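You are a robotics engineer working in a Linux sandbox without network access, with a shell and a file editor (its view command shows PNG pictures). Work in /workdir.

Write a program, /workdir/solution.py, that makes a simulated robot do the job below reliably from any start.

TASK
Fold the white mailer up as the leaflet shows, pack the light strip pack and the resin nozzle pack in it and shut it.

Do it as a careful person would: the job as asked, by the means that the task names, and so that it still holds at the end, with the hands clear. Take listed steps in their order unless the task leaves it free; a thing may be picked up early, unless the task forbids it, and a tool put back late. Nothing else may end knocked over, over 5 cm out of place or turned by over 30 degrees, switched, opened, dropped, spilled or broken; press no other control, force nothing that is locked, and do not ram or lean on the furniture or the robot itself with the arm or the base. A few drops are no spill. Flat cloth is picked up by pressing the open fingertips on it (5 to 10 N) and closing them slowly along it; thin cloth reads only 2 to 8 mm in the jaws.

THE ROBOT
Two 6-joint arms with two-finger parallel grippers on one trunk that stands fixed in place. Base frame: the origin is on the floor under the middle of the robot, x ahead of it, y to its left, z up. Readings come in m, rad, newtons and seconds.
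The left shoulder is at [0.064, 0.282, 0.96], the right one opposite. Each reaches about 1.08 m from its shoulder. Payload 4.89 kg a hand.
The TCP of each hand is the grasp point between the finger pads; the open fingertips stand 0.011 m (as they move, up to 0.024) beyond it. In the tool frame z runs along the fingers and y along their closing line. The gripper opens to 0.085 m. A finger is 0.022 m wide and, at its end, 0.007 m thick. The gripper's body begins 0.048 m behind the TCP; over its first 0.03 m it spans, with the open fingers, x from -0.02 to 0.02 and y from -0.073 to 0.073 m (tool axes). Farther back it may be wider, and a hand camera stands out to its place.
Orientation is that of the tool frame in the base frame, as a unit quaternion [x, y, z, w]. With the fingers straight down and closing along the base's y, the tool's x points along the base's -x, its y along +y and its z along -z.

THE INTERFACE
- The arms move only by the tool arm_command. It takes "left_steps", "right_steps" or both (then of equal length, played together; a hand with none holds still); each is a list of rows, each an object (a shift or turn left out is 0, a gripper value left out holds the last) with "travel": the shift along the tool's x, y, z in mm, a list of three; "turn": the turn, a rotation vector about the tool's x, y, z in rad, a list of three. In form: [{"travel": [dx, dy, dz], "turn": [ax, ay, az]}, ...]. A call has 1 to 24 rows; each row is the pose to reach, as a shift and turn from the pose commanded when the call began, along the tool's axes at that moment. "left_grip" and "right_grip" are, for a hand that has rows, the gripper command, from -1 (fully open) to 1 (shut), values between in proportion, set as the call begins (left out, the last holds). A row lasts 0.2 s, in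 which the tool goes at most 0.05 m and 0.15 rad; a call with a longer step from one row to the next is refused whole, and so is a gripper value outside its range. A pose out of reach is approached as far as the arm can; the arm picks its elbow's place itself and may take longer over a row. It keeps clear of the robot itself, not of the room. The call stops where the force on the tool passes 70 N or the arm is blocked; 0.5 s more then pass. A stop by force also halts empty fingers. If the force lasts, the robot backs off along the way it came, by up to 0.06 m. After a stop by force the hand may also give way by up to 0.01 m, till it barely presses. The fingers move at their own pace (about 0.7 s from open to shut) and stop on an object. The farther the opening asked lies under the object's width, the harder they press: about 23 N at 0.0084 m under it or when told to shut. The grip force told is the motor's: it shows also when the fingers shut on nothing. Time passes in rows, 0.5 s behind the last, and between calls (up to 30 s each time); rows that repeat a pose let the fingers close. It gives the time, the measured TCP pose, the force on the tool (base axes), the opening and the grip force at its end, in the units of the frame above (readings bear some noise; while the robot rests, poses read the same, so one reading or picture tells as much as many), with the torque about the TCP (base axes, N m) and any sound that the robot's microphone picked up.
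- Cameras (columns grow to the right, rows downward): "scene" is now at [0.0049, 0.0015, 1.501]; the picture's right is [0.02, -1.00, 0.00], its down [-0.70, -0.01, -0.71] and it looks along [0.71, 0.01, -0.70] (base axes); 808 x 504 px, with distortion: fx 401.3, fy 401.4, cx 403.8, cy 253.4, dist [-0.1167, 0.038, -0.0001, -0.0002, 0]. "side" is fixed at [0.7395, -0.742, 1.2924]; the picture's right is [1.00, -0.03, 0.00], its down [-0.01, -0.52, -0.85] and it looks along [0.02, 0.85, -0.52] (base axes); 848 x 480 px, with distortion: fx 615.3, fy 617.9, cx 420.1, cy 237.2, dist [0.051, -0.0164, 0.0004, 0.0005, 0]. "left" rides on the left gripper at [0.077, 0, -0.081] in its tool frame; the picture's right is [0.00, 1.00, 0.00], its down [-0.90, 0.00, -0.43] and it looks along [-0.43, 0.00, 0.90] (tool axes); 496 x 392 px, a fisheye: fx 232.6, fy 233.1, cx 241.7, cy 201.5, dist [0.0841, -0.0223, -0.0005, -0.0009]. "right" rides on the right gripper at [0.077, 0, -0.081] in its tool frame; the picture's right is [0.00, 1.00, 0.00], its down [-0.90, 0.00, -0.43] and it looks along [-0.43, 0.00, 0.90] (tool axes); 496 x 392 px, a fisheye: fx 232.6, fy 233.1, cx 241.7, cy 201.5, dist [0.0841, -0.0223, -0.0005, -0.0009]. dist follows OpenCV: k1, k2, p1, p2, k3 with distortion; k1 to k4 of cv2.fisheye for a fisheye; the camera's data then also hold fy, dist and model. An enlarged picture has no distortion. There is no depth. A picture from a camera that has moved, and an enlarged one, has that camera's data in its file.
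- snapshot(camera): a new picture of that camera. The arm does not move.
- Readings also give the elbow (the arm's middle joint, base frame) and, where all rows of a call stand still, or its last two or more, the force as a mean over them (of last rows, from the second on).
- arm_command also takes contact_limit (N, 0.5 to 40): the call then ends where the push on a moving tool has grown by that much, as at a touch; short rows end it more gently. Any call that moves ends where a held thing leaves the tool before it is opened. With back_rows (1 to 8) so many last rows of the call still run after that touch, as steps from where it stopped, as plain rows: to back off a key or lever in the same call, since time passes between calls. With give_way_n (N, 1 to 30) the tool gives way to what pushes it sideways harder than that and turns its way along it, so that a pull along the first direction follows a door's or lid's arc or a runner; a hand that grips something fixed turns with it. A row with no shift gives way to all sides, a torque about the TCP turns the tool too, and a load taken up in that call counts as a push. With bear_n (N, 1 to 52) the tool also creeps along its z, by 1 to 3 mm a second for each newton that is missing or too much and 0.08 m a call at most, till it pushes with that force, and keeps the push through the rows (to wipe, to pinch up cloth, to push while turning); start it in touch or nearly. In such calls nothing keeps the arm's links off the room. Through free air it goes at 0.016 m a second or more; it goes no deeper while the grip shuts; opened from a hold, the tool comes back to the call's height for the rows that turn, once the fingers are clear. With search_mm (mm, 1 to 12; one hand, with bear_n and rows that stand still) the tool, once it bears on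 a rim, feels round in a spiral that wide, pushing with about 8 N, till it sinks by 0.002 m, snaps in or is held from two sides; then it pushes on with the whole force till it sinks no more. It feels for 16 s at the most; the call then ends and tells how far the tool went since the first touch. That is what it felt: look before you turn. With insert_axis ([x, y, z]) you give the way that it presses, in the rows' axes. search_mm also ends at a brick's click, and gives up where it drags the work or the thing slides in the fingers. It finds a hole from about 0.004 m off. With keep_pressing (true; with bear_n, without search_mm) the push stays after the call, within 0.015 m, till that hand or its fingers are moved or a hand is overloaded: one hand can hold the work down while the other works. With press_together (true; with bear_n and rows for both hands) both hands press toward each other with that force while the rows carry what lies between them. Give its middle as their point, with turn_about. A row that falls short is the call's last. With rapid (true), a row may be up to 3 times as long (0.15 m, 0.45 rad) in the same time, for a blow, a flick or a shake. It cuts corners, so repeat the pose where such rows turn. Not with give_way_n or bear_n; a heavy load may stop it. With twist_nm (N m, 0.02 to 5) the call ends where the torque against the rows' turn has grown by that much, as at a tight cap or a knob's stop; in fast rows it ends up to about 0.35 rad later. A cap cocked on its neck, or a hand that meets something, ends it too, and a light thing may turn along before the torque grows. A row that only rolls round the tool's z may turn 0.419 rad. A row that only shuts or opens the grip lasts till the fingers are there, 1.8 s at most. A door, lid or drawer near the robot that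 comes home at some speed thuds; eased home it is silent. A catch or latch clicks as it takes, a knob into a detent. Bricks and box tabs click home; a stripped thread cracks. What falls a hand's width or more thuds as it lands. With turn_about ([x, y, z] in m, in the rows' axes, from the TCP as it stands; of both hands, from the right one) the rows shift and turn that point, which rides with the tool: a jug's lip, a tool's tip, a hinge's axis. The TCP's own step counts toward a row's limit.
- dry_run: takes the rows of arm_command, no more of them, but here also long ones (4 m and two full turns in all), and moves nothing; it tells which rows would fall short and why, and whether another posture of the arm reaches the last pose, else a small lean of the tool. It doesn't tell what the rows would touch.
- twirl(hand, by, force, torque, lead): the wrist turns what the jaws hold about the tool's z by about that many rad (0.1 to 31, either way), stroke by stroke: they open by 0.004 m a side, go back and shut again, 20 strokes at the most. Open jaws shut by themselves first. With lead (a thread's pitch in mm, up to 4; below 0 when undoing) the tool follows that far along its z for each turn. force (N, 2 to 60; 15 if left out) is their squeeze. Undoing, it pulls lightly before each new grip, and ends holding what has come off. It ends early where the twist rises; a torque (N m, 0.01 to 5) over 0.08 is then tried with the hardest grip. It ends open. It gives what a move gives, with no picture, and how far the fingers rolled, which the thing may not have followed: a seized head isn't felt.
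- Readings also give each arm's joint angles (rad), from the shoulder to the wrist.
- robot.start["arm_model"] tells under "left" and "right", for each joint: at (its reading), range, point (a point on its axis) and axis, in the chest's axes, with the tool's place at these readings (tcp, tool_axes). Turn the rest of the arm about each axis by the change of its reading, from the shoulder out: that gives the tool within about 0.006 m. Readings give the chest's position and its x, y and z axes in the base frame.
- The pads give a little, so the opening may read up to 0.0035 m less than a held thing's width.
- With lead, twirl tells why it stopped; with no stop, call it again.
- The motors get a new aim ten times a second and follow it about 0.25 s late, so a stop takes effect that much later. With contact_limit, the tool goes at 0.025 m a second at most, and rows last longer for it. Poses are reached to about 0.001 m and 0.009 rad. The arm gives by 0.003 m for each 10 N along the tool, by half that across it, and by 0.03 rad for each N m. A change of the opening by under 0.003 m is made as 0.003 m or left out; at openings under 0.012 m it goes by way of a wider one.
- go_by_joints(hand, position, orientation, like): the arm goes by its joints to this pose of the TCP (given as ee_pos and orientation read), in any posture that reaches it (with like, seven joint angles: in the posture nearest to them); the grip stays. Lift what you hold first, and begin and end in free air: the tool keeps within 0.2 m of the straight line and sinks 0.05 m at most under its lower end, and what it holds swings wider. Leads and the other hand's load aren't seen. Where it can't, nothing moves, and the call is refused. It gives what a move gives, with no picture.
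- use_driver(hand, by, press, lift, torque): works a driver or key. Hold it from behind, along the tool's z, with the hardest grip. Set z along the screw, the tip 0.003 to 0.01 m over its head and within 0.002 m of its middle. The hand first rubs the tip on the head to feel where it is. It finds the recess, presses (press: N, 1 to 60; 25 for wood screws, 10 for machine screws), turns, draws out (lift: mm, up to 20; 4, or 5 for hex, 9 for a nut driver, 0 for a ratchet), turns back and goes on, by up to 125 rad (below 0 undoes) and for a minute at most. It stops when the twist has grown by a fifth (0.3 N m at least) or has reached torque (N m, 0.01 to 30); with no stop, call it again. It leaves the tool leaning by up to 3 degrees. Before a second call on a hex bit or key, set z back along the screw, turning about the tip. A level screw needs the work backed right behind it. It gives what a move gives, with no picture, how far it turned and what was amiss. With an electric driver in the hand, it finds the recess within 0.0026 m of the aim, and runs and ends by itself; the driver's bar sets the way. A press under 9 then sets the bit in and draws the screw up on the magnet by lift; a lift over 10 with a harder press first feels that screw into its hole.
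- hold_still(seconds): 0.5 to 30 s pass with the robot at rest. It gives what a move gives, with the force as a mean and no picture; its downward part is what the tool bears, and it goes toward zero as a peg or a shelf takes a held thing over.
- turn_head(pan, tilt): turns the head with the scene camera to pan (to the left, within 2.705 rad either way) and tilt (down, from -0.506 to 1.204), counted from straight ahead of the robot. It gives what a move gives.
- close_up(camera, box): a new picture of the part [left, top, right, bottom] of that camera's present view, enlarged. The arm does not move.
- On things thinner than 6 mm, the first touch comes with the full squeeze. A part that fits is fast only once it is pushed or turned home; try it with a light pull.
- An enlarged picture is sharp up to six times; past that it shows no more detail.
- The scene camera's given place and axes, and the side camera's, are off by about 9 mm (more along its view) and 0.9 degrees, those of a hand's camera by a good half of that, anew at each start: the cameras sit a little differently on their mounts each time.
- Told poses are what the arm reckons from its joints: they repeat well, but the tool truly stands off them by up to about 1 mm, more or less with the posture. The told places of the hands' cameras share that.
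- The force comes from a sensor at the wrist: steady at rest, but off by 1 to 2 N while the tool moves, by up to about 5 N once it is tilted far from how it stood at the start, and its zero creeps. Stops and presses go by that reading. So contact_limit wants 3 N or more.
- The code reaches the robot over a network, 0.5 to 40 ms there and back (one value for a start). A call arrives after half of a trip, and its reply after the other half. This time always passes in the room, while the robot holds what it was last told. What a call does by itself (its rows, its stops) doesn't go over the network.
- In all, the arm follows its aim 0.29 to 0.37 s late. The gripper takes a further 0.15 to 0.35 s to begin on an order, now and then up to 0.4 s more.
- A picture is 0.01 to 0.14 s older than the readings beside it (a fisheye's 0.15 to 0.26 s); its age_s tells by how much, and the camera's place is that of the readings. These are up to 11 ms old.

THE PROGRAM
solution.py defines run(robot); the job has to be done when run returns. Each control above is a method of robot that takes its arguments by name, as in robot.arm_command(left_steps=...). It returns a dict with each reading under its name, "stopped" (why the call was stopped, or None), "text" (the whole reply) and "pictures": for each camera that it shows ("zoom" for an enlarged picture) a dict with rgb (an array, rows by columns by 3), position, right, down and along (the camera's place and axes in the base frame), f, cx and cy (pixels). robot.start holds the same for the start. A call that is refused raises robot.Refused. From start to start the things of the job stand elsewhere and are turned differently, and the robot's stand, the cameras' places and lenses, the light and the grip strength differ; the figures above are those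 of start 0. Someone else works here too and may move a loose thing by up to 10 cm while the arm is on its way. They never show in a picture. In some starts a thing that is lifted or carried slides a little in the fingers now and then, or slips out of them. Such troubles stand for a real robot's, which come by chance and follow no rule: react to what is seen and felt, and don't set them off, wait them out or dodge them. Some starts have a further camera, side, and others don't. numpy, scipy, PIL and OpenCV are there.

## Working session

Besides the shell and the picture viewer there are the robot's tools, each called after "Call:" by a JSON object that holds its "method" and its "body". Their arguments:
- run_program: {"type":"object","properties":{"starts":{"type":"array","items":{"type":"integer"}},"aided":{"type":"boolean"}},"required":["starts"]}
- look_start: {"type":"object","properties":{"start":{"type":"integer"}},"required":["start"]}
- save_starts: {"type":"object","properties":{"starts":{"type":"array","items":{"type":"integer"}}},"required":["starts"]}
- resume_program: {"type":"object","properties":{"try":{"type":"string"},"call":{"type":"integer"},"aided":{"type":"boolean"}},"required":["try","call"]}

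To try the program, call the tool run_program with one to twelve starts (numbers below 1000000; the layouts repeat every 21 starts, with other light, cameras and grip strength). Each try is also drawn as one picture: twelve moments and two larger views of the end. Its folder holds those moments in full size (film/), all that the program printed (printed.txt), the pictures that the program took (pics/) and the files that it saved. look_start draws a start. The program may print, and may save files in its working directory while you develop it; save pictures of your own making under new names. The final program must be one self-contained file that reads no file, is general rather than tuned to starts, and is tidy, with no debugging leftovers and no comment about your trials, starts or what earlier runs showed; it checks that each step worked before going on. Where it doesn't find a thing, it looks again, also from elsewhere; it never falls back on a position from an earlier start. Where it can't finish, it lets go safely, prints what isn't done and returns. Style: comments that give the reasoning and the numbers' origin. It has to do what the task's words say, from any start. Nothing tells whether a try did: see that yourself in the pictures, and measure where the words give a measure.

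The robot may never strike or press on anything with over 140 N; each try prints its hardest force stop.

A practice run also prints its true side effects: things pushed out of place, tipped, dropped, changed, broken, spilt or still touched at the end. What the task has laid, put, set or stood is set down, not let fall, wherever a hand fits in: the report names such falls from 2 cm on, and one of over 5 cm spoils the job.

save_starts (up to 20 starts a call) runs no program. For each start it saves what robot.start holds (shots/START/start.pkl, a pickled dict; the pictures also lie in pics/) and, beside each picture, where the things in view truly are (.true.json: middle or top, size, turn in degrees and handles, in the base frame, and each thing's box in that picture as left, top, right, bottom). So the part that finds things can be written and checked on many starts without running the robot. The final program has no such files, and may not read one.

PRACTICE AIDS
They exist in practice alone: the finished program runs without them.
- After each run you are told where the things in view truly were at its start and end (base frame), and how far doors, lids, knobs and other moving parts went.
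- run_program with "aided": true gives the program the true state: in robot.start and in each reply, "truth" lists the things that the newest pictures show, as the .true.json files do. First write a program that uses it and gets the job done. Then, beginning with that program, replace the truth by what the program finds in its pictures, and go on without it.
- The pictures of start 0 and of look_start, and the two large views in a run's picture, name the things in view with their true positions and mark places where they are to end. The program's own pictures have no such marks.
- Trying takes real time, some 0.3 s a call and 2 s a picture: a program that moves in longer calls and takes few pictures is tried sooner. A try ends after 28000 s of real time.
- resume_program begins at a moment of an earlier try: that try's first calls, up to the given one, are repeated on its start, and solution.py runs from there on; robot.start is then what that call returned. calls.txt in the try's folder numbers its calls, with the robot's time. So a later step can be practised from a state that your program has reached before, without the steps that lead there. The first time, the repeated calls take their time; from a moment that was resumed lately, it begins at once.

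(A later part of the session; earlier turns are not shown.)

```bash
cd /workdir; cat src/c_bench.py
```

```text
# ------------------------------------------------------------------------------------------------
# Looking, holding and shifting

SHOULDER = {RIGHT: np.array([60, -420, 0]), LEFT: np.array([60, 420, 0])}
SQUARE = Frame([0, 0, 0], -90)
# No point of the flat blank lies farther than 230 mm from this one.
BLANK_MIDDLE = np.array([0, 46, 0])


def from_shoulder(side, point):
    return (point - SHOULDER[side]) * [1, 1, 0]


class Bench:
    """What is known of the scene, and the plain moves. These are given in the mailer's frame,
    with u counting toward the side of the hand that moves."""

    def __init__(self, robot):
        self.hands = Hands(robot)
        self.eyes = Eyes(self.hands)
        self.box = SQUARE
        self.folds = dict.fromkeys(list(PANELS)[1:], 0.0)
        self.unsure = set()
        self.table = None

    # ---- moving

    def go(self, side, *poses, opening=None, **options):
        way = [self.box.pose(pose, side) for pose in poses] or [self.hands.aim[side]]
        return self.hands.move({side: way}, None if opening is None else {side: opening}, **options)

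    def here(self, side, shift=(0, 0, 0)):
        point, axes = self.box.local_pose(self.hands.aim[side], side)
        return point + shift, axes

    def over(self, side, place, height):
        """The pose with the fingertips this high over a place on the table (base frame), the hand facing ahead."""
        frame = Frame([*place[:2], self.box.origin[2]], -90)
        return self.box.local_pose(frame.pose(tips_at(height * Z, attitude(back=-15), 40), side), side)

    def bear(self, side, force, *poses, **options):
        down = self.hands.aim[side][1].T @ -Z
        self.go(side, *poses, bear_n=force, insert_axis=down.tolist(), **options)

    def travel(self, side, pose, opening, height=200):
        """Up, across and down again."""
        start = self.here(side)
        way = [(np.array([p[0], p[1], max(p[2], height)]), r) for p, r in (start, pose)]
        if start[0][2] < height - 1:
            self.go(side, way[0])
        # The wrist cannot turn through its back: a wide turn goes by way of the camera facing the robot.
        if np.linalg.norm(rotvec(start[1].T @ pose[1])) > np.radians(120):
            way.insert(1, ((way[0][0] + way[1][0]) / 2, self.over(side, Z, 0)[1]))
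        self.go(side, *way[1:], pose, opening=opening, still=1)

    def open_jaws(self, side, opening):
        """Opens a hand that was under load, and takes where it then stands as its aim."""
        self.go(side, opening=opening, still=4)
        self.hands.aim[side] = self.hands.pose(side)

    def park(self, *sides):
        """Beside the work and out of the scene camera's view, above all that stands on the table."""
        ways = {side: [SQUARE.pose((np.array([490, 540, 990]), attitude()), side)] for side in sides}
        self.hands.move({side: way for side, way in ways.items()
                         if np.linalg.norm(way[0][0] - self.hands.aim[side][0]) > 2})

    def press(self, side, force, depth=18):
        if not self.go(side, self.here(side, (0, 0, -depth)), step=3, contact_limit=6):
            raise Trouble("the holding hand found nothing to press on")
        self.bear(side, force, still=8, keep_pressing=True)
        self.touched(self.hands.pose(side), self.hands.opening(side))  #dev

    def approach(self, side, pose, opening, height):
        """Goes to a pose just short of the mailer, and sees to it that the mailer is still there."""
        self.travel(side, pose, opening, height)
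        self.check_place()

    def feel_to(self, side, pose, limit):
        """A last stretch through what should be free air; it ends at a push of `limit` newtons."""
        if self.go(side, pose, step=5, contact_limit=limit):
            raise Trouble("something is in the hand's way")

    def hold(self, side, u, v, axes, opening, force, height=150):
        """Presses the card on the table with both fingertips, and keeps pressing."""
        self.approach(side, tips_at((u, v, 75), axes, opening), opening, height)
        self.feel_to(side, tips_at((u, v, 12), axes, opening), 12)
        self.press(side, force)
        self.check_place()

    def pinch(self, side, name):
        self.go(side, opening=0, still=5)
        if self.hands.opening(side) < 1.5:
            raise Trouble(f"the {name} is not in the jaws")

    def let_go(self, side, *shifts):
        """Lifts a hand that has pressed. Its aim lay below where it stood, so it is read anew in free air."""
        self.go(side, self.here(side, (0, 0, 35)), step=10, still=1)
        self.hands.aim[side] = self.hands.pose(side)
        if shifts:
            self.go(side, *[self.here(side, shift) for shift in shifts])

    def withdraw(self):
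        """From wherever they are, the hands put down what they hold, let go and back out along their fingers."""
        hands = self.hands
        hands.aim = {side: hands.pose(side) for side in HAND}
        if hands.carrying and hands.read(RIGHT, "grip_force") > 1:
            with suppress(Trouble):
                point, axes = self.here(RIGHT)
                if not self.flat() and point[0] < 170:
                    # From over the box, the pack goes back to the table beside it.
                    self.carry(*[(np.array([u, point[1], z]), axes) for u, z in ((point[0], 110), (235, 110), (235, 55))])
                self.set_down()
        hands.carrying = False
        # The hand that holds the card down goes last, or the other would push the mailer away.
        for side in sorted(HAND, key=lambda side: hands.force(side)[2]):
            with suppress(Trouble):
                self.open_jaws(side, min(hands.opening(side) + 16, 85))
                point, axes = self.here(side)
                if point[0] < 400:
                    point = point - 70 * axes[:, 2]
                    self.go(side, (point, axes), (np.r_[point[:2], max(point[2], 200)], axes), step=20)
        with suppress(Trouble):
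            self.park(*HAND)

    # ---- looking

    def look(self, *creases):
        """Finds the mailer anew, and the angles of the creases named and of those bent since the last look."""
        creases = [crease for crease in self.folds if crease in creases or crease in self.unsure]
        # Taken end for end, the flat blank still fits 70 % of its edges; a wrong place of the box fits 40 %.
        enough = 0.8 if self.flat() else 0.68
        box, results = self.box, []
        for reach, swing in ((0, 0), (150, 45), (200, 180)):
            if reach:
                yaws = self.box.yaw + np.arange(-swing, swing, 5)
                box = search_mailer(self.eyes.shot("scene"), self.box, self.folds, reach, yaws)
            camera = self.eyes.zoom(np.vstack(Mailer(box, self.folds).outlines()))
            results.append(track(camera, box, self.folds, creases))
            if results[-1][0] < 0.8 and 5 < self.folds["back"] < 50:
                # Half creased, the blank may have tipped over on its lid, with the base in the air.
                results.append(track(camera, box, {**self.folds, "base": self.folds["back"]}, creases))
            share, found, folds = max(results, key=lambda result: result[0])
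            self.seen(camera, creases, found, folds, share)  #dev
            if share > enough:
                break
        # A weaker fit counts only as the best of all three searches.
        if share < enough - 0.18:
            raise Trouble("the mailer is not to be seen")
        self.box, self.folds, self.unsure = found, {crease: folds[crease] for crease in self.folds}, set()

    def check_place(self, *creases, mm=10):
        """Looks, and gives up the present move if the mailer is not where that move was planned for."""
        before = self.box
        self.look(*creases)
        if not self.box.near(before, mm, mm / 2):
            raise Trouble("the mailer has been moved")

    def expect(self, folds):
        """Notes where creases should come to rest. The next look measures them."""
        self.folds.update(folds)
        self.unsure.update(folds)

    def flat(self):
        return self.folds["front"] < 20 and self.folds["back"] < 8

    def find_blank(self):
        """A first, rough place for the blank: on a table of the usual height, where the head looks or beside it."""
        pan, tilt = self.hands.reply["head pan, tilt"]
        for aside in (0, 0.4, -0.4):
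            if aside:
                self.hands.robot.turn_head(pan=pan + aside, tilt=tilt)
            camera = self.eyes.shot("scene")
            centre = camera.drop_to(730, camera.position + camera.axes[:, 2])
            box = search_mailer(camera, Frame(centre, 0), {}, 350, range(0, 360, 5))
            picture = self.eyes.zoom(np.vstack(Mailer(box, {}).outlines())).picture
            share, box, error = first_fit(picture, box, self.eyes.errors["scene"])
            if share > 0.78:
                self.box, self.eyes.errors["scene"] = box, error
                return
        raise Trouble("the flat mailer is not to be seen")

    def calibrate(self):
        """Fits the blank's place and both cameras' mounts to three views of the hand's camera and one of the head's.

        The hand's views lie far apart and are turned against each other, so that an error of
        its mount shows as a disagreement between them, not as a shift of the blank.
        """
        middle = self.box.point(BLANK_MIDDLE)
        over = Frame([min(middle[0], 800), min(middle[1], 30), middle[2]], -90)
        first = self.eyes.zoom(np.vstack(Mailer(self.box, {}).outlines()))
        pictures = []
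        for place, axes in (((130, -30, 170), attitude(out=20, back=-10, spin=80)),
                            ((-60, -30, 180), attitude(back=-10, spin=-80)), ((0, -90, 170), attitude(back=-15))):
            self.travel(RIGHT, self.box.local_pose(over.pose((np.array(place), axes), RIGHT), RIGHT), 85, 0)
            self.go(RIGHT, still=1)
            pictures.append(self.eyes.shot("right").picture)
        self.park(RIGHT)
        self.look()
        share, before, _ = track(first, self.box, {}, [])
        if share < 0.6 or not self.box.near(before, 3, 1):
            raise Trouble("the mailer has been moved")
        rough = search_mailer(Camera(pictures[-1], self.eyes.errors["right"]), self.box, {}, 45,
                              self.box.yaw + np.arange(-4, 5, 2), cell=2)
        scene_error = self.eyes.errors["scene"] + np.r_[0, 0, 0, (rough.origin - self.box.origin) @ first.axes]

        def scenes(x):
            blank = Mailer(Frame(x[:3], x[3]), {})
            return [(Camera(picture, x[4:10]), blank) for picture in pictures] + [(Camera(first.picture, x[10:]), blank)]

        spread = [10, 10, 15, 3] + [0.5] * 3 + [4] * 3 + [0.9] * 3 + [12] * 3
        x = fit(scenes, np.r_[rough.origin, rough.yaw, self.eyes.errors["right"], scene_error], spread,
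                (14, 14, 8, 5, 3, 2, 2))
        self.calibrated(pictures, first, x, scenes)  #dev
        if any(found < 0.5 * expected for found, expected in (agreement(*pair) for pair in scenes(x))):
            raise Trouble("the cameras do not agree on the blank's place")
        self.box = Frame(x[:3], x[3])
        self.eyes.errors = {"right": x[4:10], "scene": x[10:]}
        if not self.eyes.greys:
            self.eyes.greys = {"right": table_grey(*scenes(x)[2]), "scene": table_grey(*scenes(x)[3])}

    # ---- shifting the mailer

    def grip_point(self):
        return BLANK_MIDDLE if self.flat() else -3 * V

    def slide(self, goal):
        """The standing front wall is a handle: pinched by its middle, the box goes just where the hand goes."""
        c, s = cos_sin(self.folds["front"])
        axes = attitude(back=self.folds["front"] - 90, spin=90)
        grip, above = (tips_at((0, -54 - height * c, 1.4 + height * s), axes) for height in (30, 95))
        self.approach(RIGHT, above, 30, 120)
        self.feel_to(RIGHT, grip, 8)
        self.pinch(RIGHT, "front wall")
        self.box = goal
        self.go(RIGHT, grip, step=12, still=2)
        self.go(RIGHT, opening=30, still=4)
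        self.go(RIGHT, above, (above[0] + [120, 0, 50], axes), step=25)
        self.park(RIGHT)

    def ways_to(self, goal):
        """Three ways, as rows of x, y, z (of the grip point) and yaw: to where it can turn, the turn, and the rest.

        On the spot, the table holds the wide card against turning better than two fingertips turn it.
        Once the card slides, little of that friction is left: so it is turned while it goes in circles.
        """
        def line(a, b):
            return np.linspace(a, b, 2 + int(np.linalg.norm((b - a)[:2]) / 20))

        swing = wrap(goal.yaw - self.box.yaw)
        start = np.r_[self.box.point(self.grip_point()), self.box.yaw]
        end = goal.point(self.grip_point())
        pivot = start.copy()
        if self.flat() and (abs(swing) > 10 or abs(start[1] - end[1]) > 30):
            # Here the blank is off the mat, the table carries it all round, and the leaflet's foot is out of its way.
            pivot[:2] = min(self.table.front + 185, self.table.back - 280, 830), end[1]
        circles = int(np.ceil((abs(swing) - 0.7) / 12))
        turning = [pivot]
        for t in np.linspace(0, 1, 12 * circles + 1)[1:]:
            c, s = cos_sin(135 + 360 * circles * t)
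            turning.append(pivot + [14 + 20 * c, -14 + 20 * s, 0, swing * t])
        return line(start, pivot), np.array(turning), line(turning[-1], np.r_[end, turning[-1][3]])

    def frame_at(self, row):
        return Frame(row[:3] - turn(Z, row[3]) @ self.grip_point(), row[3])

    def drag(self, side, way):
        """Slides the mailer under two fingertips: rubber grips the card better than the card grips the table."""
        # The wrist has room for 84 degrees of the card's turn, half on each side of straight ahead.
        way = way[np.abs(way[:, 3] - way[0, 3]) <= 84]
        # The pads creep: the card follows by 94 % of the way and two thirds of the turn. The arm gives by 2 mm.
        hand_way = way[0] + (way - way[0]) * [1.06, 1.06, 1, 1.5]
        hand_way[-1, :2] += 2 * unit(way[-1, :2] - way[-2, :2])
        axes = turn(Z, side * wrap(-90 - (hand_way[0, 3] + hand_way[-1, 3]) / 2)) @ attitude(back=-15)
        self.hold(side, 0, self.grip_point()[1], axes, 85 if self.flat() else 50, 14, height=110)
        pose = self.here(side)
        self.bear(side, 14, *[self.box.local_pose(self.frame_at(row).pose(pose, side), side) for row in hand_way],
                  step=13, still=3)
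        self.box = self.frame_at(way[-1])
        self.let_go(side, (0, 0, 70))
        self.park(side)

    def duster_on_blank(self):
        """If the duster lies on the flat blank: a place beside the blank where it can be held."""
        middle = self.box.point(BLANK_MIDDLE)
        camera = self.eyes.zoom(middle + [(250, -50, 0), (-250, -50, 0), (250, 400, 0), (-250, 400, 0)])
        grid = plan_grid(middle - 400, middle + 400, middle[2] + 12, 5)
        pixels = camera.project(grid)
        cloth = sample(coloured(camera, "duster", self.eyes.greys["scene"]), pixels) * camera.shows(pixels)
        gap = cKDTree(self.box.point(EDGE_POINT[EDGE_CUT])[:, :2]).query(grid[..., :2])[0]
        touch = grid[(cv2.erode(cloth, np.ones((3, 3), "u1")) > 0) & (gap < 4)]
        places = grid[(cv2.erode(cloth, np.ones((9, 9), "u1")) > 0) & (gap > 40)]
        if len(touch) and len(places):
            return places[np.linalg.norm(places - touch.mean(0), axis=1).argmin()]
        return None

    def bring_to(self, x, y, slack):
        """Squares the mailer to the table, with its base's middle at this place. `slack`: mm in u and v, degrees."""
        goal = Frame([x, y, self.box.origin[2]], -90)
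        for _ in range(12):
            self.look()
            off, swing = goal.local(self.box.origin), abs(wrap(self.box.yaw - goal.yaw))
            if (np.abs([*off[:2], swing]) < slack).all():
                return
            self.park(*HAND)
            if self.folds["front"] > 60:
                self.slide(goal)
                continue
            ways = self.ways_to(goal)
            if self.clear_packs(list(map(self.frame_at, np.vstack(ways)))):
                continue
            duster = self.duster_on_blank() if len(ways[0]) > 2 else None
            if duster is not None:
                # The duster would come along: it is held in its place while the blank is drawn out.
                self.travel(LEFT, self.over(LEFT, duster, 45), 30)
                self.press(LEFT, 20, depth=52)
                self.drag(RIGHT, ways[0])
                self.let_go(LEFT, (0, 0, 70))
                self.park(LEFT)
            else:
                # How far a wide turn came out has to be seen before the mailer goes near the edge.
                self.drag(LEFT if ways[0][0, 1] > 150 else RIGHT, np.vstack(ways[:2] if swing > 10 else ways))
        raise Trouble("the mailer does not follow the hand")

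    # ---- handling the packs

    def find_pack(self, name):
        """The pack's frame, v along it. The head looks first, then the hand from above."""
        height = self.box.origin[2]
        for misfit, pack in find_packs(self.eyes.zoom(self.table.corners), name, self.eyes.greys["scene"], height):
            if misfit < 3 and self.table.carries(pack.origin):
                return pack
        for ahead in (100, 280):
            self.travel(RIGHT, self.over(RIGHT, (min(self.table.front + ahead, 900), self.table.right + 170), 180), 85)
            pack = self.pack_under_hand(name, height)
            if pack and self.table.carries(pack.origin):
                return pack
        raise Trouble(f"the {name} is not to be seen")

    def pack_under_hand(self, name, height):
        self.go(RIGHT, still=1)
        camera = self.eyes.shot("right")
        found = find_packs(camera, name, self.eyes.greys["right"], height)
        self.pack_seen(camera, name, height, found)  #dev
        return found[0][1] if found and found[0][0] < 3 else None

    def over_pack(self, pack, z):
        """The pose with the fingertips z above the pack's underside.

        The hand leans 15 degrees along the pack, as it must in the box to clear the lid. An upright
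        hand reaches 900 mm, and 4.7 mm more for each degree that it leans: far off it leans sideways, too.
        """
        outward = from_shoulder(RIGHT, pack.origin)
        across, along, _ = unit(outward) @ pack.axes
        lacking = np.linalg.norm(outward) - 875 - 4.7 * 15 * along
        out = -np.sign(across) * np.clip(lacking / 4.7 / max(abs(across), 0.3), 0, 10)
        return self.box.local_pose(pack.pose(tips_at((0, 3, z), attitude(out=out, back=-15), 48), RIGHT), RIGHT)

    def pick(self, name, pack):
        outward = from_shoulder(RIGHT, pack.origin)
        yaw = np.degrees(np.arctan2(outward[1], outward[0])) - 90
        for _ in range(3):
            aimed = Frame(pack.origin, yaw + wrap(pack.yaw - yaw, 180))
            self.travel(RIGHT, self.over_pack(aimed, 65), 66, height=110)
            # The hand's own picture is the more exact, and shows whether the pack is still there.
            pack = self.pack_under_hand(name, aimed.origin[2])
            if pack is None:
                raise Trouble(f"the {name} is not where it was")
            pack = Frame(pack.origin, aimed.yaw + wrap(pack.yaw - aimed.yaw, 180))
            if pack.near(aimed, 12, 10):
                break
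        else:
            raise Trouble(f"the {name} does not stay in its place")
        self.go(RIGHT, self.over_pack(pack, 28), step=15)
        if self.go(RIGHT, self.over_pack(pack, 9), step=4, contact_limit=7):
            raise Trouble(f"the fingers find no room beside the {name}")
        # 2 mm under the carton's width gives about 4 N: enough to carry it, too little to dent it.
        self.go(RIGHT, opening=46, still=6)
        self.log('grip %.1f %.1f' % (self.hands.opening(RIGHT), self.hands.read(RIGHT, 'grip_force')))  #dev
        if self.hands.read(RIGHT, "grip_force") < 1.5:
            raise Trouble(f"the {name} is not in the jaws")
        self.hands.carrying = True
        self.carry(self.here(RIGHT, (0, 0, 24)), step=8)

    def carry(self, *poses, step=20):
        self.go(RIGHT, *poses, step=step)
        if self.hands.read(RIGHT, "grip_force") < 1:
            raise Trouble("the pack has slipped out of the jaws")

    def set_down(self):
        """Lowers the pack till it stands on something, and lets go. A touch high up has to be felt twice."""
        point, axes = self.here(RIGHT)
        lowest = np.r_[point[:2], 6 + tip_depth(48) * -axes[2, 2]], axes
        for _ in range(2):
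            if not self.go(RIGHT, lowest, step=4, contact_limit=5) or self.here(RIGHT)[0][2] < lowest[0][2] + 8:
                break
        self.hands.carrying = False
        self.go(RIGHT, opening=54, still=4)
        self.go(RIGHT, (np.r_[point[:2], 110], axes), step=12)

    def clear_packs(self, way):
        """Moves a pack to the right that lies in the flat blank's way or under the working hands. True if it did."""
        if not self.flat():
            return False
        goal = way[-1]
        edges = [frame.point(EDGE_POINT[EDGE_CUT]) for frame in way]
        now, swept = cKDTree(edges[0]), cKDTree(np.vstack(edges))

        def room(pack):
            """The side flap ends at u = 213 mm, and a hand that leans outward needs 25 mm more."""
            rim = pack.point(np.vstack([PACK[::2], PACK[::2] * [1, 0, 0]]))
            # A pack that the blank only leaves behind may lie as close as it likes.
            needed = min(20, now.query(rim)[0].min() - 2)
            return min(swept.query(rim)[0].min() - needed, goal.local(rim)[:, 0].min() - 238)

        packs = {name: self.find_pack(name) for name in PACKS}
        in_way = sorted((name for name in packs if room(packs[name]) < 0),
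                        key=lambda name: -goal.local(packs[name].origin)[0])
        if not in_way:
            return False
        spots = [Frame(goal.point((u, v, 0)), -90) for u in range(280, 410, 10) for v in range(40, 330, 10)]
        spots = [spot for spot in spots if spot.origin[1] > self.table.right + 40 and room(spot) > 0
                 and swept.query(spot.point(PACK[::2]))[0].min() > 30
                 and np.linalg.norm(from_shoulder(RIGHT, spot.origin)) < 900]
        for name in in_way:
            (other,) = (pack for key, pack in packs.items() if key != name)
            free = [spot for spot in spots if not spot.near(other, 110, 360)]
            if free:
                spot = min(free, key=lambda spot: np.linalg.norm(spot.origin - packs[name].origin) - min(room(spot), 15) * 3)
                self.pick(name, packs[name])
                self.carry(self.over_pack(spot, 33))
                self.set_down()
                self.park(RIGHT)
                return True
        raise Trouble(f"there is no free place for the {in_way[0]}")
```

```bash
cd /workdir; sed -n 1,290p src/d_job.py
```

```text
# ------------------------------------------------------------------------------------------------
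# The job. Places follow from the mailer's shape above: the end walls stand at v = -54 and 54, the
# ears hinge at u = 84.8, the side walls at 88.2, the rim is 60.6 high, and the upright lid's tuck
# flap hinges at 164.9. The hands lean so that linkage and camera clear the card and the other hand.

# A crease of this card springs back by about 60 degrees from the farthest that it was bent (by
# half, if that was less than 120), and by less when it is held there for ten seconds.
SPRING_BACK = 60


class Job(Bench):
    def __init__(self, robot):
        super().__init__(robot)
        self.clicks_before = {}

    def fold(self, crease, bend, top, least, limit):
        """Bends a crease to `top` degrees, and on toward `limit` if it then rests at under `least`."""
        for _ in range(3):
            if self.folds[crease] >= least:
                return
            self.expect({crease: max(top - SPRING_BACK, top / 2)})
            bend(top)
            self.look()
            top = min(top + least + 4 - self.folds[crease], limit)
        if self.folds[crease] < least - 5:
            raise Trouble(f"the {crease} does not stay folded")

    def to_edge(self):
        """With the base's middle 22 mm inside the table's edge, fingers get under the front wall and both flaps."""
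        # The left flap reaches out 213 mm and has to stay off the mat. Once it is folded, the mailer moves
        # farther left: the right wrist then works low and wide, and needs that room beside the counter.
        y = self.table.left - (185 if self.locked(LEFT) else 238)
        # A finger goes under the flap at u = 178, where each degree of skew takes 3 mm of the overhang.
        self.bring_to(self.table.front + 22, y, (10, 3, 1.5) if self.folds["front"] > 60 else (10, 4, 2.6))

    def reach_under(self, side, u, edge):
        """Brings the shut fingers under card that overhangs the table up to v = edge."""
        axes = attitude(out=30, back=-35)
        self.travel(side, touching(np.array([u, edge - 20, -24]), Z, axes), 0)
        self.go(side, touching(np.array([u, edge + 12, -24]), Z, axes), step=15)

    def hold_flap(self, side):
        """Holds the mailer by the flat side flap, out of the way of walls and ears."""
        self.hold(side, 182, 12, attitude(out=5, spin=90), 50, 30)

    # ---- leaflet, picture 1: the blank lies flat, the lid away from the robot

    def lay_out(self):
        self.park(*HAND)
        if self.table is None:
            self.find_blank()
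            self.calibrate()
            self.table = Table(self.eyes.shot("scene"), self.box)
        self.to_edge()
        # All folding happens here, so this is where the cameras have to be exact.
        self.calibrate()

    # ---- picture 2: front and back wall

    def end_walls(self):
        self.to_edge()
        if self.folds["front"] < 80:
            if self.folds["back"] < 22 and self.folds["front"] < 20:
                self.crease_back()
            self.press_base()
            self.fold("front", self.front_wall, 146, 80, 153)
            self.hold_flap(LEFT)
            self.let_go(RIGHT, (0, 0, 60), (100, 0, 100))
        else:
            self.hold_flap(LEFT)
        self.look()
        # Past 151 degrees the lid would strike the front wall.
        self.fold("back", self.back_wall, 145, 80, 151)
        self.let_go(LEFT, (30, 0, 100))

    def crease_back(self):
        """No finger gets under the lid while it lies flat. So the back wall is held down and the overhanging
        front is lifted by 75 degrees: laid down again, the blank keeps its lid 30 degrees up."""
        def under(angle):
            c, s = cos_sin(angle)
            return touching(np.array([35, 54 - 152 * c, 1.4 + 152 * s]), s * V + c * Z, attitude(out=30, back=-35))

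        self.hold(LEFT, 40, 90, attitude(out=10, spin=90), 24, 20)
        self.reach_under(RIGHT, 35, -113)
        self.expect({"back": 31})
        self.go(RIGHT, *map(under, np.linspace(0, 75, 12)), step=12, still=5)
        self.log('base up', RIGHT)  #dev
        self.go(RIGHT, *map(under, np.linspace(75, 20, 6)), step=20)
        self.go(RIGHT, self.here(RIGHT, (0, -45, 0)))
        self.let_go(LEFT, (80, 0, 140))

    def press_base(self):
        """The lid's weight may have tipped the base up: the fingers bring it down along an arc about the crease."""
        arc = [tips_at((32, 65 - 42 * c, 3 + 42 * s), attitude(), 60) for c, s in map(cos_sin, (60, 45, 30, 12))]
        self.travel(RIGHT, (arc[0][0] + 40 * Z, attitude()), 60, height=220)
        self.go(RIGHT, *arc, step=6)
        self.press(RIGHT, 28)
        self.check_place("back", mm=20)

    def front_wall(self, top):
        def push(angle):
            c, s = cos_sin(angle)
            return touching(np.array([35, -54 - 45 * c, 1.4 + 45 * s]), s * V + c * Z,
                            attitude(out=30, back=np.interp(angle, (30, 130), (-35, -15))))

        self.reach_under(LEFT, 35, -113)
        self.go(LEFT, *map(push, np.linspace(0, 130, 14)), step=8, still=2)
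        self.overbend(LEFT, push, -1, top)
        self.go(LEFT, self.here(LEFT, (20, -30, 30)), self.here(LEFT, (150, -30, 100)))

    def back_wall(self, top):
        def push(angle, u=50):
            # The fingers start under the lid's far end, where the gap is widest, and slide down toward the wall.
            c, s = cos_sin(angle)
            radius = np.interp(angle, (45, 85, 130), (180, 145, 70))
            return touching(np.array([u, 54 + radius * c, 1.4 + radius * s]), -s * V + c * Z,
                            attitude(out=np.interp(angle, (110, 145), (58, 35)),
                                     back=np.interp(angle, (30, 70, 100), (-10, 22, 10))))

        self.travel(RIGHT, push(16, 120), 0)
        self.go(RIGHT, push(16), step=20)
        self.go(RIGHT, *map(push, np.linspace(16, 130, 20)), step=12, still=2)
        self.overbend(RIGHT, push, 1, top)
        self.go(RIGHT, self.here(RIGHT, (130, 0, 20)))

    def overbend(self, side, push, end, top):
        """Bends a wall on from 130 degrees until the fingertip, as measured, holds it at `top`.

        From 130 degrees on the ears meet the flaps and push back, and the arm gives under that load.
        """
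        asked = 130
        for _ in range(5):
            point, axes = self.box.local_pose(self.hands.pose(side), side)
            corners = point + axes @ [0, 0, tip_depth(0)] + fingertip(0) @ axes.T
            outward, up = end * corners[:, 1] - 54, corners[:, 2] - 1.4
            reached = np.degrees(np.arctan2(up, outward) + 1.4 / np.hypot(up, outward)).max()
            if reached > top - 0.7 or np.linalg.norm(self.hands.force(side)) > 30:
                break
            way = np.linspace(asked, asked + (top - reached) * 1.2, 4)
            self.go(side, *map(push, way[1:]), step=3, still=3)
            asked = way[-1]
        self.log('over %.1f %.1f' % (asked, reached), side)  #dev
        self.hands.wait(12)
        self.go(side, *map(push, np.linspace(asked, 70, 14)), step=15)

    # ---- picture 3: the four ears

    def ears(self, side):
        self.to_edge()
        self.hold_flap(-side)
        self.look("front", "back")
        for end, name in ((1, "back"), (-1, "front")):
            # From 65 degrees on, the rising side wall pushes an ear the rest of the way.
            self.fold(f"{HAND[side]} {name} ear", partial(self.ear, side, end), 150, 65, 165)
        self.let_go(-side, (30, 0, 100))

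    def ear(self, side, end, top):
        def push(angle):
            c, s = cos_sin(angle)
            radius = np.interp(angle, (70, 110), (42, 36))
            if end < 0:
                axes = attitude(out=np.interp(angle, (0, 90, 140), (15, 25, 20)),
                                back=np.interp(angle, (0, 90, 140), (-15, -5, 5)))
            else:
                axes = attitude(out=np.interp(angle, (40, 90, 140), (45, 32, 20)),
                                back=np.interp(angle, (0, 40, 90, 140), (12, 8, -7, -17)))
            point, axes = touching(np.array([84.8 + radius * c, end * (54 - radius * s), 10]),
                                   -s * U - end * c * V, axes)
            # A push high up would fold the wall instead of the ear: the fingertip runs 3 mm over the card.
            lowest = (point + axes @ [0, 0, tip_depth(0)] + fingertip(0) @ axes.T)[:, 2].min()
            return point + Z * (CARD + 3.2 - lowest), axes

        # Overbending the wall leaves its ears up to 25 degrees bent back; the fingers come down behind that.
        start = push(-48)
        self.travel(side, (start[0] + [50, 0, 30], start[1]), 0, height=130)
        self.go(side, start, step=20)
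        self.go(side, *map(push, np.linspace(-48, 90, 10)), step=6)
        self.go(side, *map(push, np.linspace(90, top, 6)), step=5, still=3)
        self.hands.wait(5)
        self.go(side, *map(push, np.linspace(top, 60, 8)), step=8)
        self.go(side, self.here(side, (60, 0, 50)))

    # ---- pictures 4 and 5: the side walls go up, roll in over the ears and lock in the base

    def locked(self, side):
        """The tabs cannot be seen in their slots, but they click as they go home."""
        return self.hands.clicks > self.clicks_before.get(side, np.inf)

    def side_wall(self, side):
        wall = f"{HAND[side]} wall"
        if not self.locked(side):
            self.to_edge()
            self.hold(-side, 46, -3, attitude(out=11, spin=90), 24, 24)
            # At 33 degrees there is room for the open hand behind the flap.
            self.fold(wall, partial(self.raise_side, side), 93, 33, 100)
            self.roll_side(side)
            self.lock(side)
        self.folds.update({f"{HAND[side]} {name}": 90 for name in ("top", "inner", "front ear", "back ear")})
        self.expect({wall: 90, "front": 88, "back": 86})
        self.look()
        if not self.locked(side) or self.folds[wall] < 80:
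            raise Trouble(f"the {wall} has not locked")

    def raise_side(self, side, top):
        """Lifts the flap by the part that overhangs the table, so that it stays half up."""
        def push(angle):
            c, s = cos_sin(angle)
            return touching(np.array([88.2 + 90 * c, np.interp(angle, (20, 60), (-38, -25)), 1.4 + 90 * s]),
                            -s * U + c * Z, attitude(out=30, back=-35))

        self.reach_under(side, 178, -50)
        self.go(side, *map(push, np.linspace(0, 50, 6)), step=10)
        self.go(side, *map(push, np.linspace(50, top, 6)), step=6, still=10)
        self.log('side up', side)  #dev
        self.go(side, *map(push, np.linspace(top, 33, 6)), step=15)
        self.go(side, self.here(side, (40, -50, 0)))

    def roll_side(self, side):
        """The inboard finger of the open hand rolls the flap up and over; the other comes to stand outside it."""
        def push(angle):
            """`angle` counts on from the outer wall's 90 degrees through both top creases."""
            outer, roll = min(angle, 90), max(angle - 90, 0)
            place = np.array([88.2, 10, 1.4])
            for length, slope in ((58.9, outer), (7, outer + roll / 2),
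                                  (np.interp(roll, (0, 90, 120, 135), (36, 30, 35, 44)), outer + roll)):
                c, s = cos_sin(slope)
                place = place + length * np.array([c, 0, s])
            out = np.interp(angle, (40, 90, 135, 180, 210, 225), (58, 50, 40, 25, 15, 8))
            return touching(place, -s * U + c * Z, attitude(out=out, back=-38), 40)

        first = min(35, self.folds[f"{HAND[side]} wall"] - 9)
        start = push(first)
        self.travel(side, (start[0] + [30, 0, 15], start[1]), 40, height=170)
        self.go(side, start, step=20)
        self.go(side, *map(push, np.r_[np.linspace(first, 90, 5), np.linspace(90, 225, 13)]), step=7, still=2)
        self.fine('rolled', side)  #dev

    def lock(self, side):
        """The jaws draw the inner wall upright, and the palm presses the top strip till the tabs click."""
        self.clicks_before[side] = self.hands.clicks
        # Leaning 38 degrees, the palm meets the 62 mm high wall before the fingertips meet the base.
        axes = attitude(back=-38)
        # The inner finger keeps its place behind the card while the hand moves to the wall's middle, u = 84.7.
        self.go(side, tips_at((69.6, 18, 20), axes, 40), step=4, still=2)
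        self.go(side, tips_at((79, 18, 19), axes, 22), opening=22, step=3, still=2)
        self.go(side, tips_at((84.7, 18, 22), axes, 12), opening=12, step=3, still=4)
        self.go(side, self.here(side, (0, 0, -15)), step=2, contact_limit=6)
        self.fine('touch', side)  #dev
        self.clamp(side)
        self.bear(side, 25, still=14, keep_pressing=True)
        self.fine('bear', side)  #dev
        self.let_go(-side, (0, 0, 60), (130, -20, 110))
        if not self.locked(side) and not self.locked(-side):
            self.square_walls(-side)
        if self.locked(side) and self.folds["lid"] > -5:
            self.lid_back(-side)
        for force in (32, 40, 46):
            if not self.locked(side):
                self.bear(side, 5, opening=13, still=8)
                self.clamp(side)
                self.bear(side, force, still=20)
                self.fine('bear', side)  #dev
            if not self.locked(side):
                # Tabs that were drawn too far spring back across their slots.
                self.bear(side, force, opening=13, still=20)
                self.fine('open', side)  #dev
        self.unclamp(side)

    def clamp(self, side):
        """The tabs stand over their slots once the jaws read under 10 mm. A harder grip would only brake the press."""
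        asked = 8.7
        for _ in range(4):
            self.go(side, opening=asked, still=7)
            if self.locked(side) or self.hands.opening(side) < 10:
                return
            asked -= self.hands.opening(side) - 9.2

    def square_walls(self, side):
        """End walls that lean outward lift their ears' tips, and these keep the top strip from going down.
        The free hand pinches the two tips on its own side and brings them down: that squares both walls."""
        axes = attitude(back=-33)
        self.travel(side, tips_at((89, 8, 22), axes, 36), 36, height=130)
        self.go(side, tips_at((86, 8, 22), axes), opening=0, step=2, still=5)
        self.go(side, self.here(side, (0, 0, -17)), step=1, contact_limit=12)
        self.fine('ears down', -side)  #dev
        self.unclamp(side)
        self.fine('ears off', -side)  #dev
```

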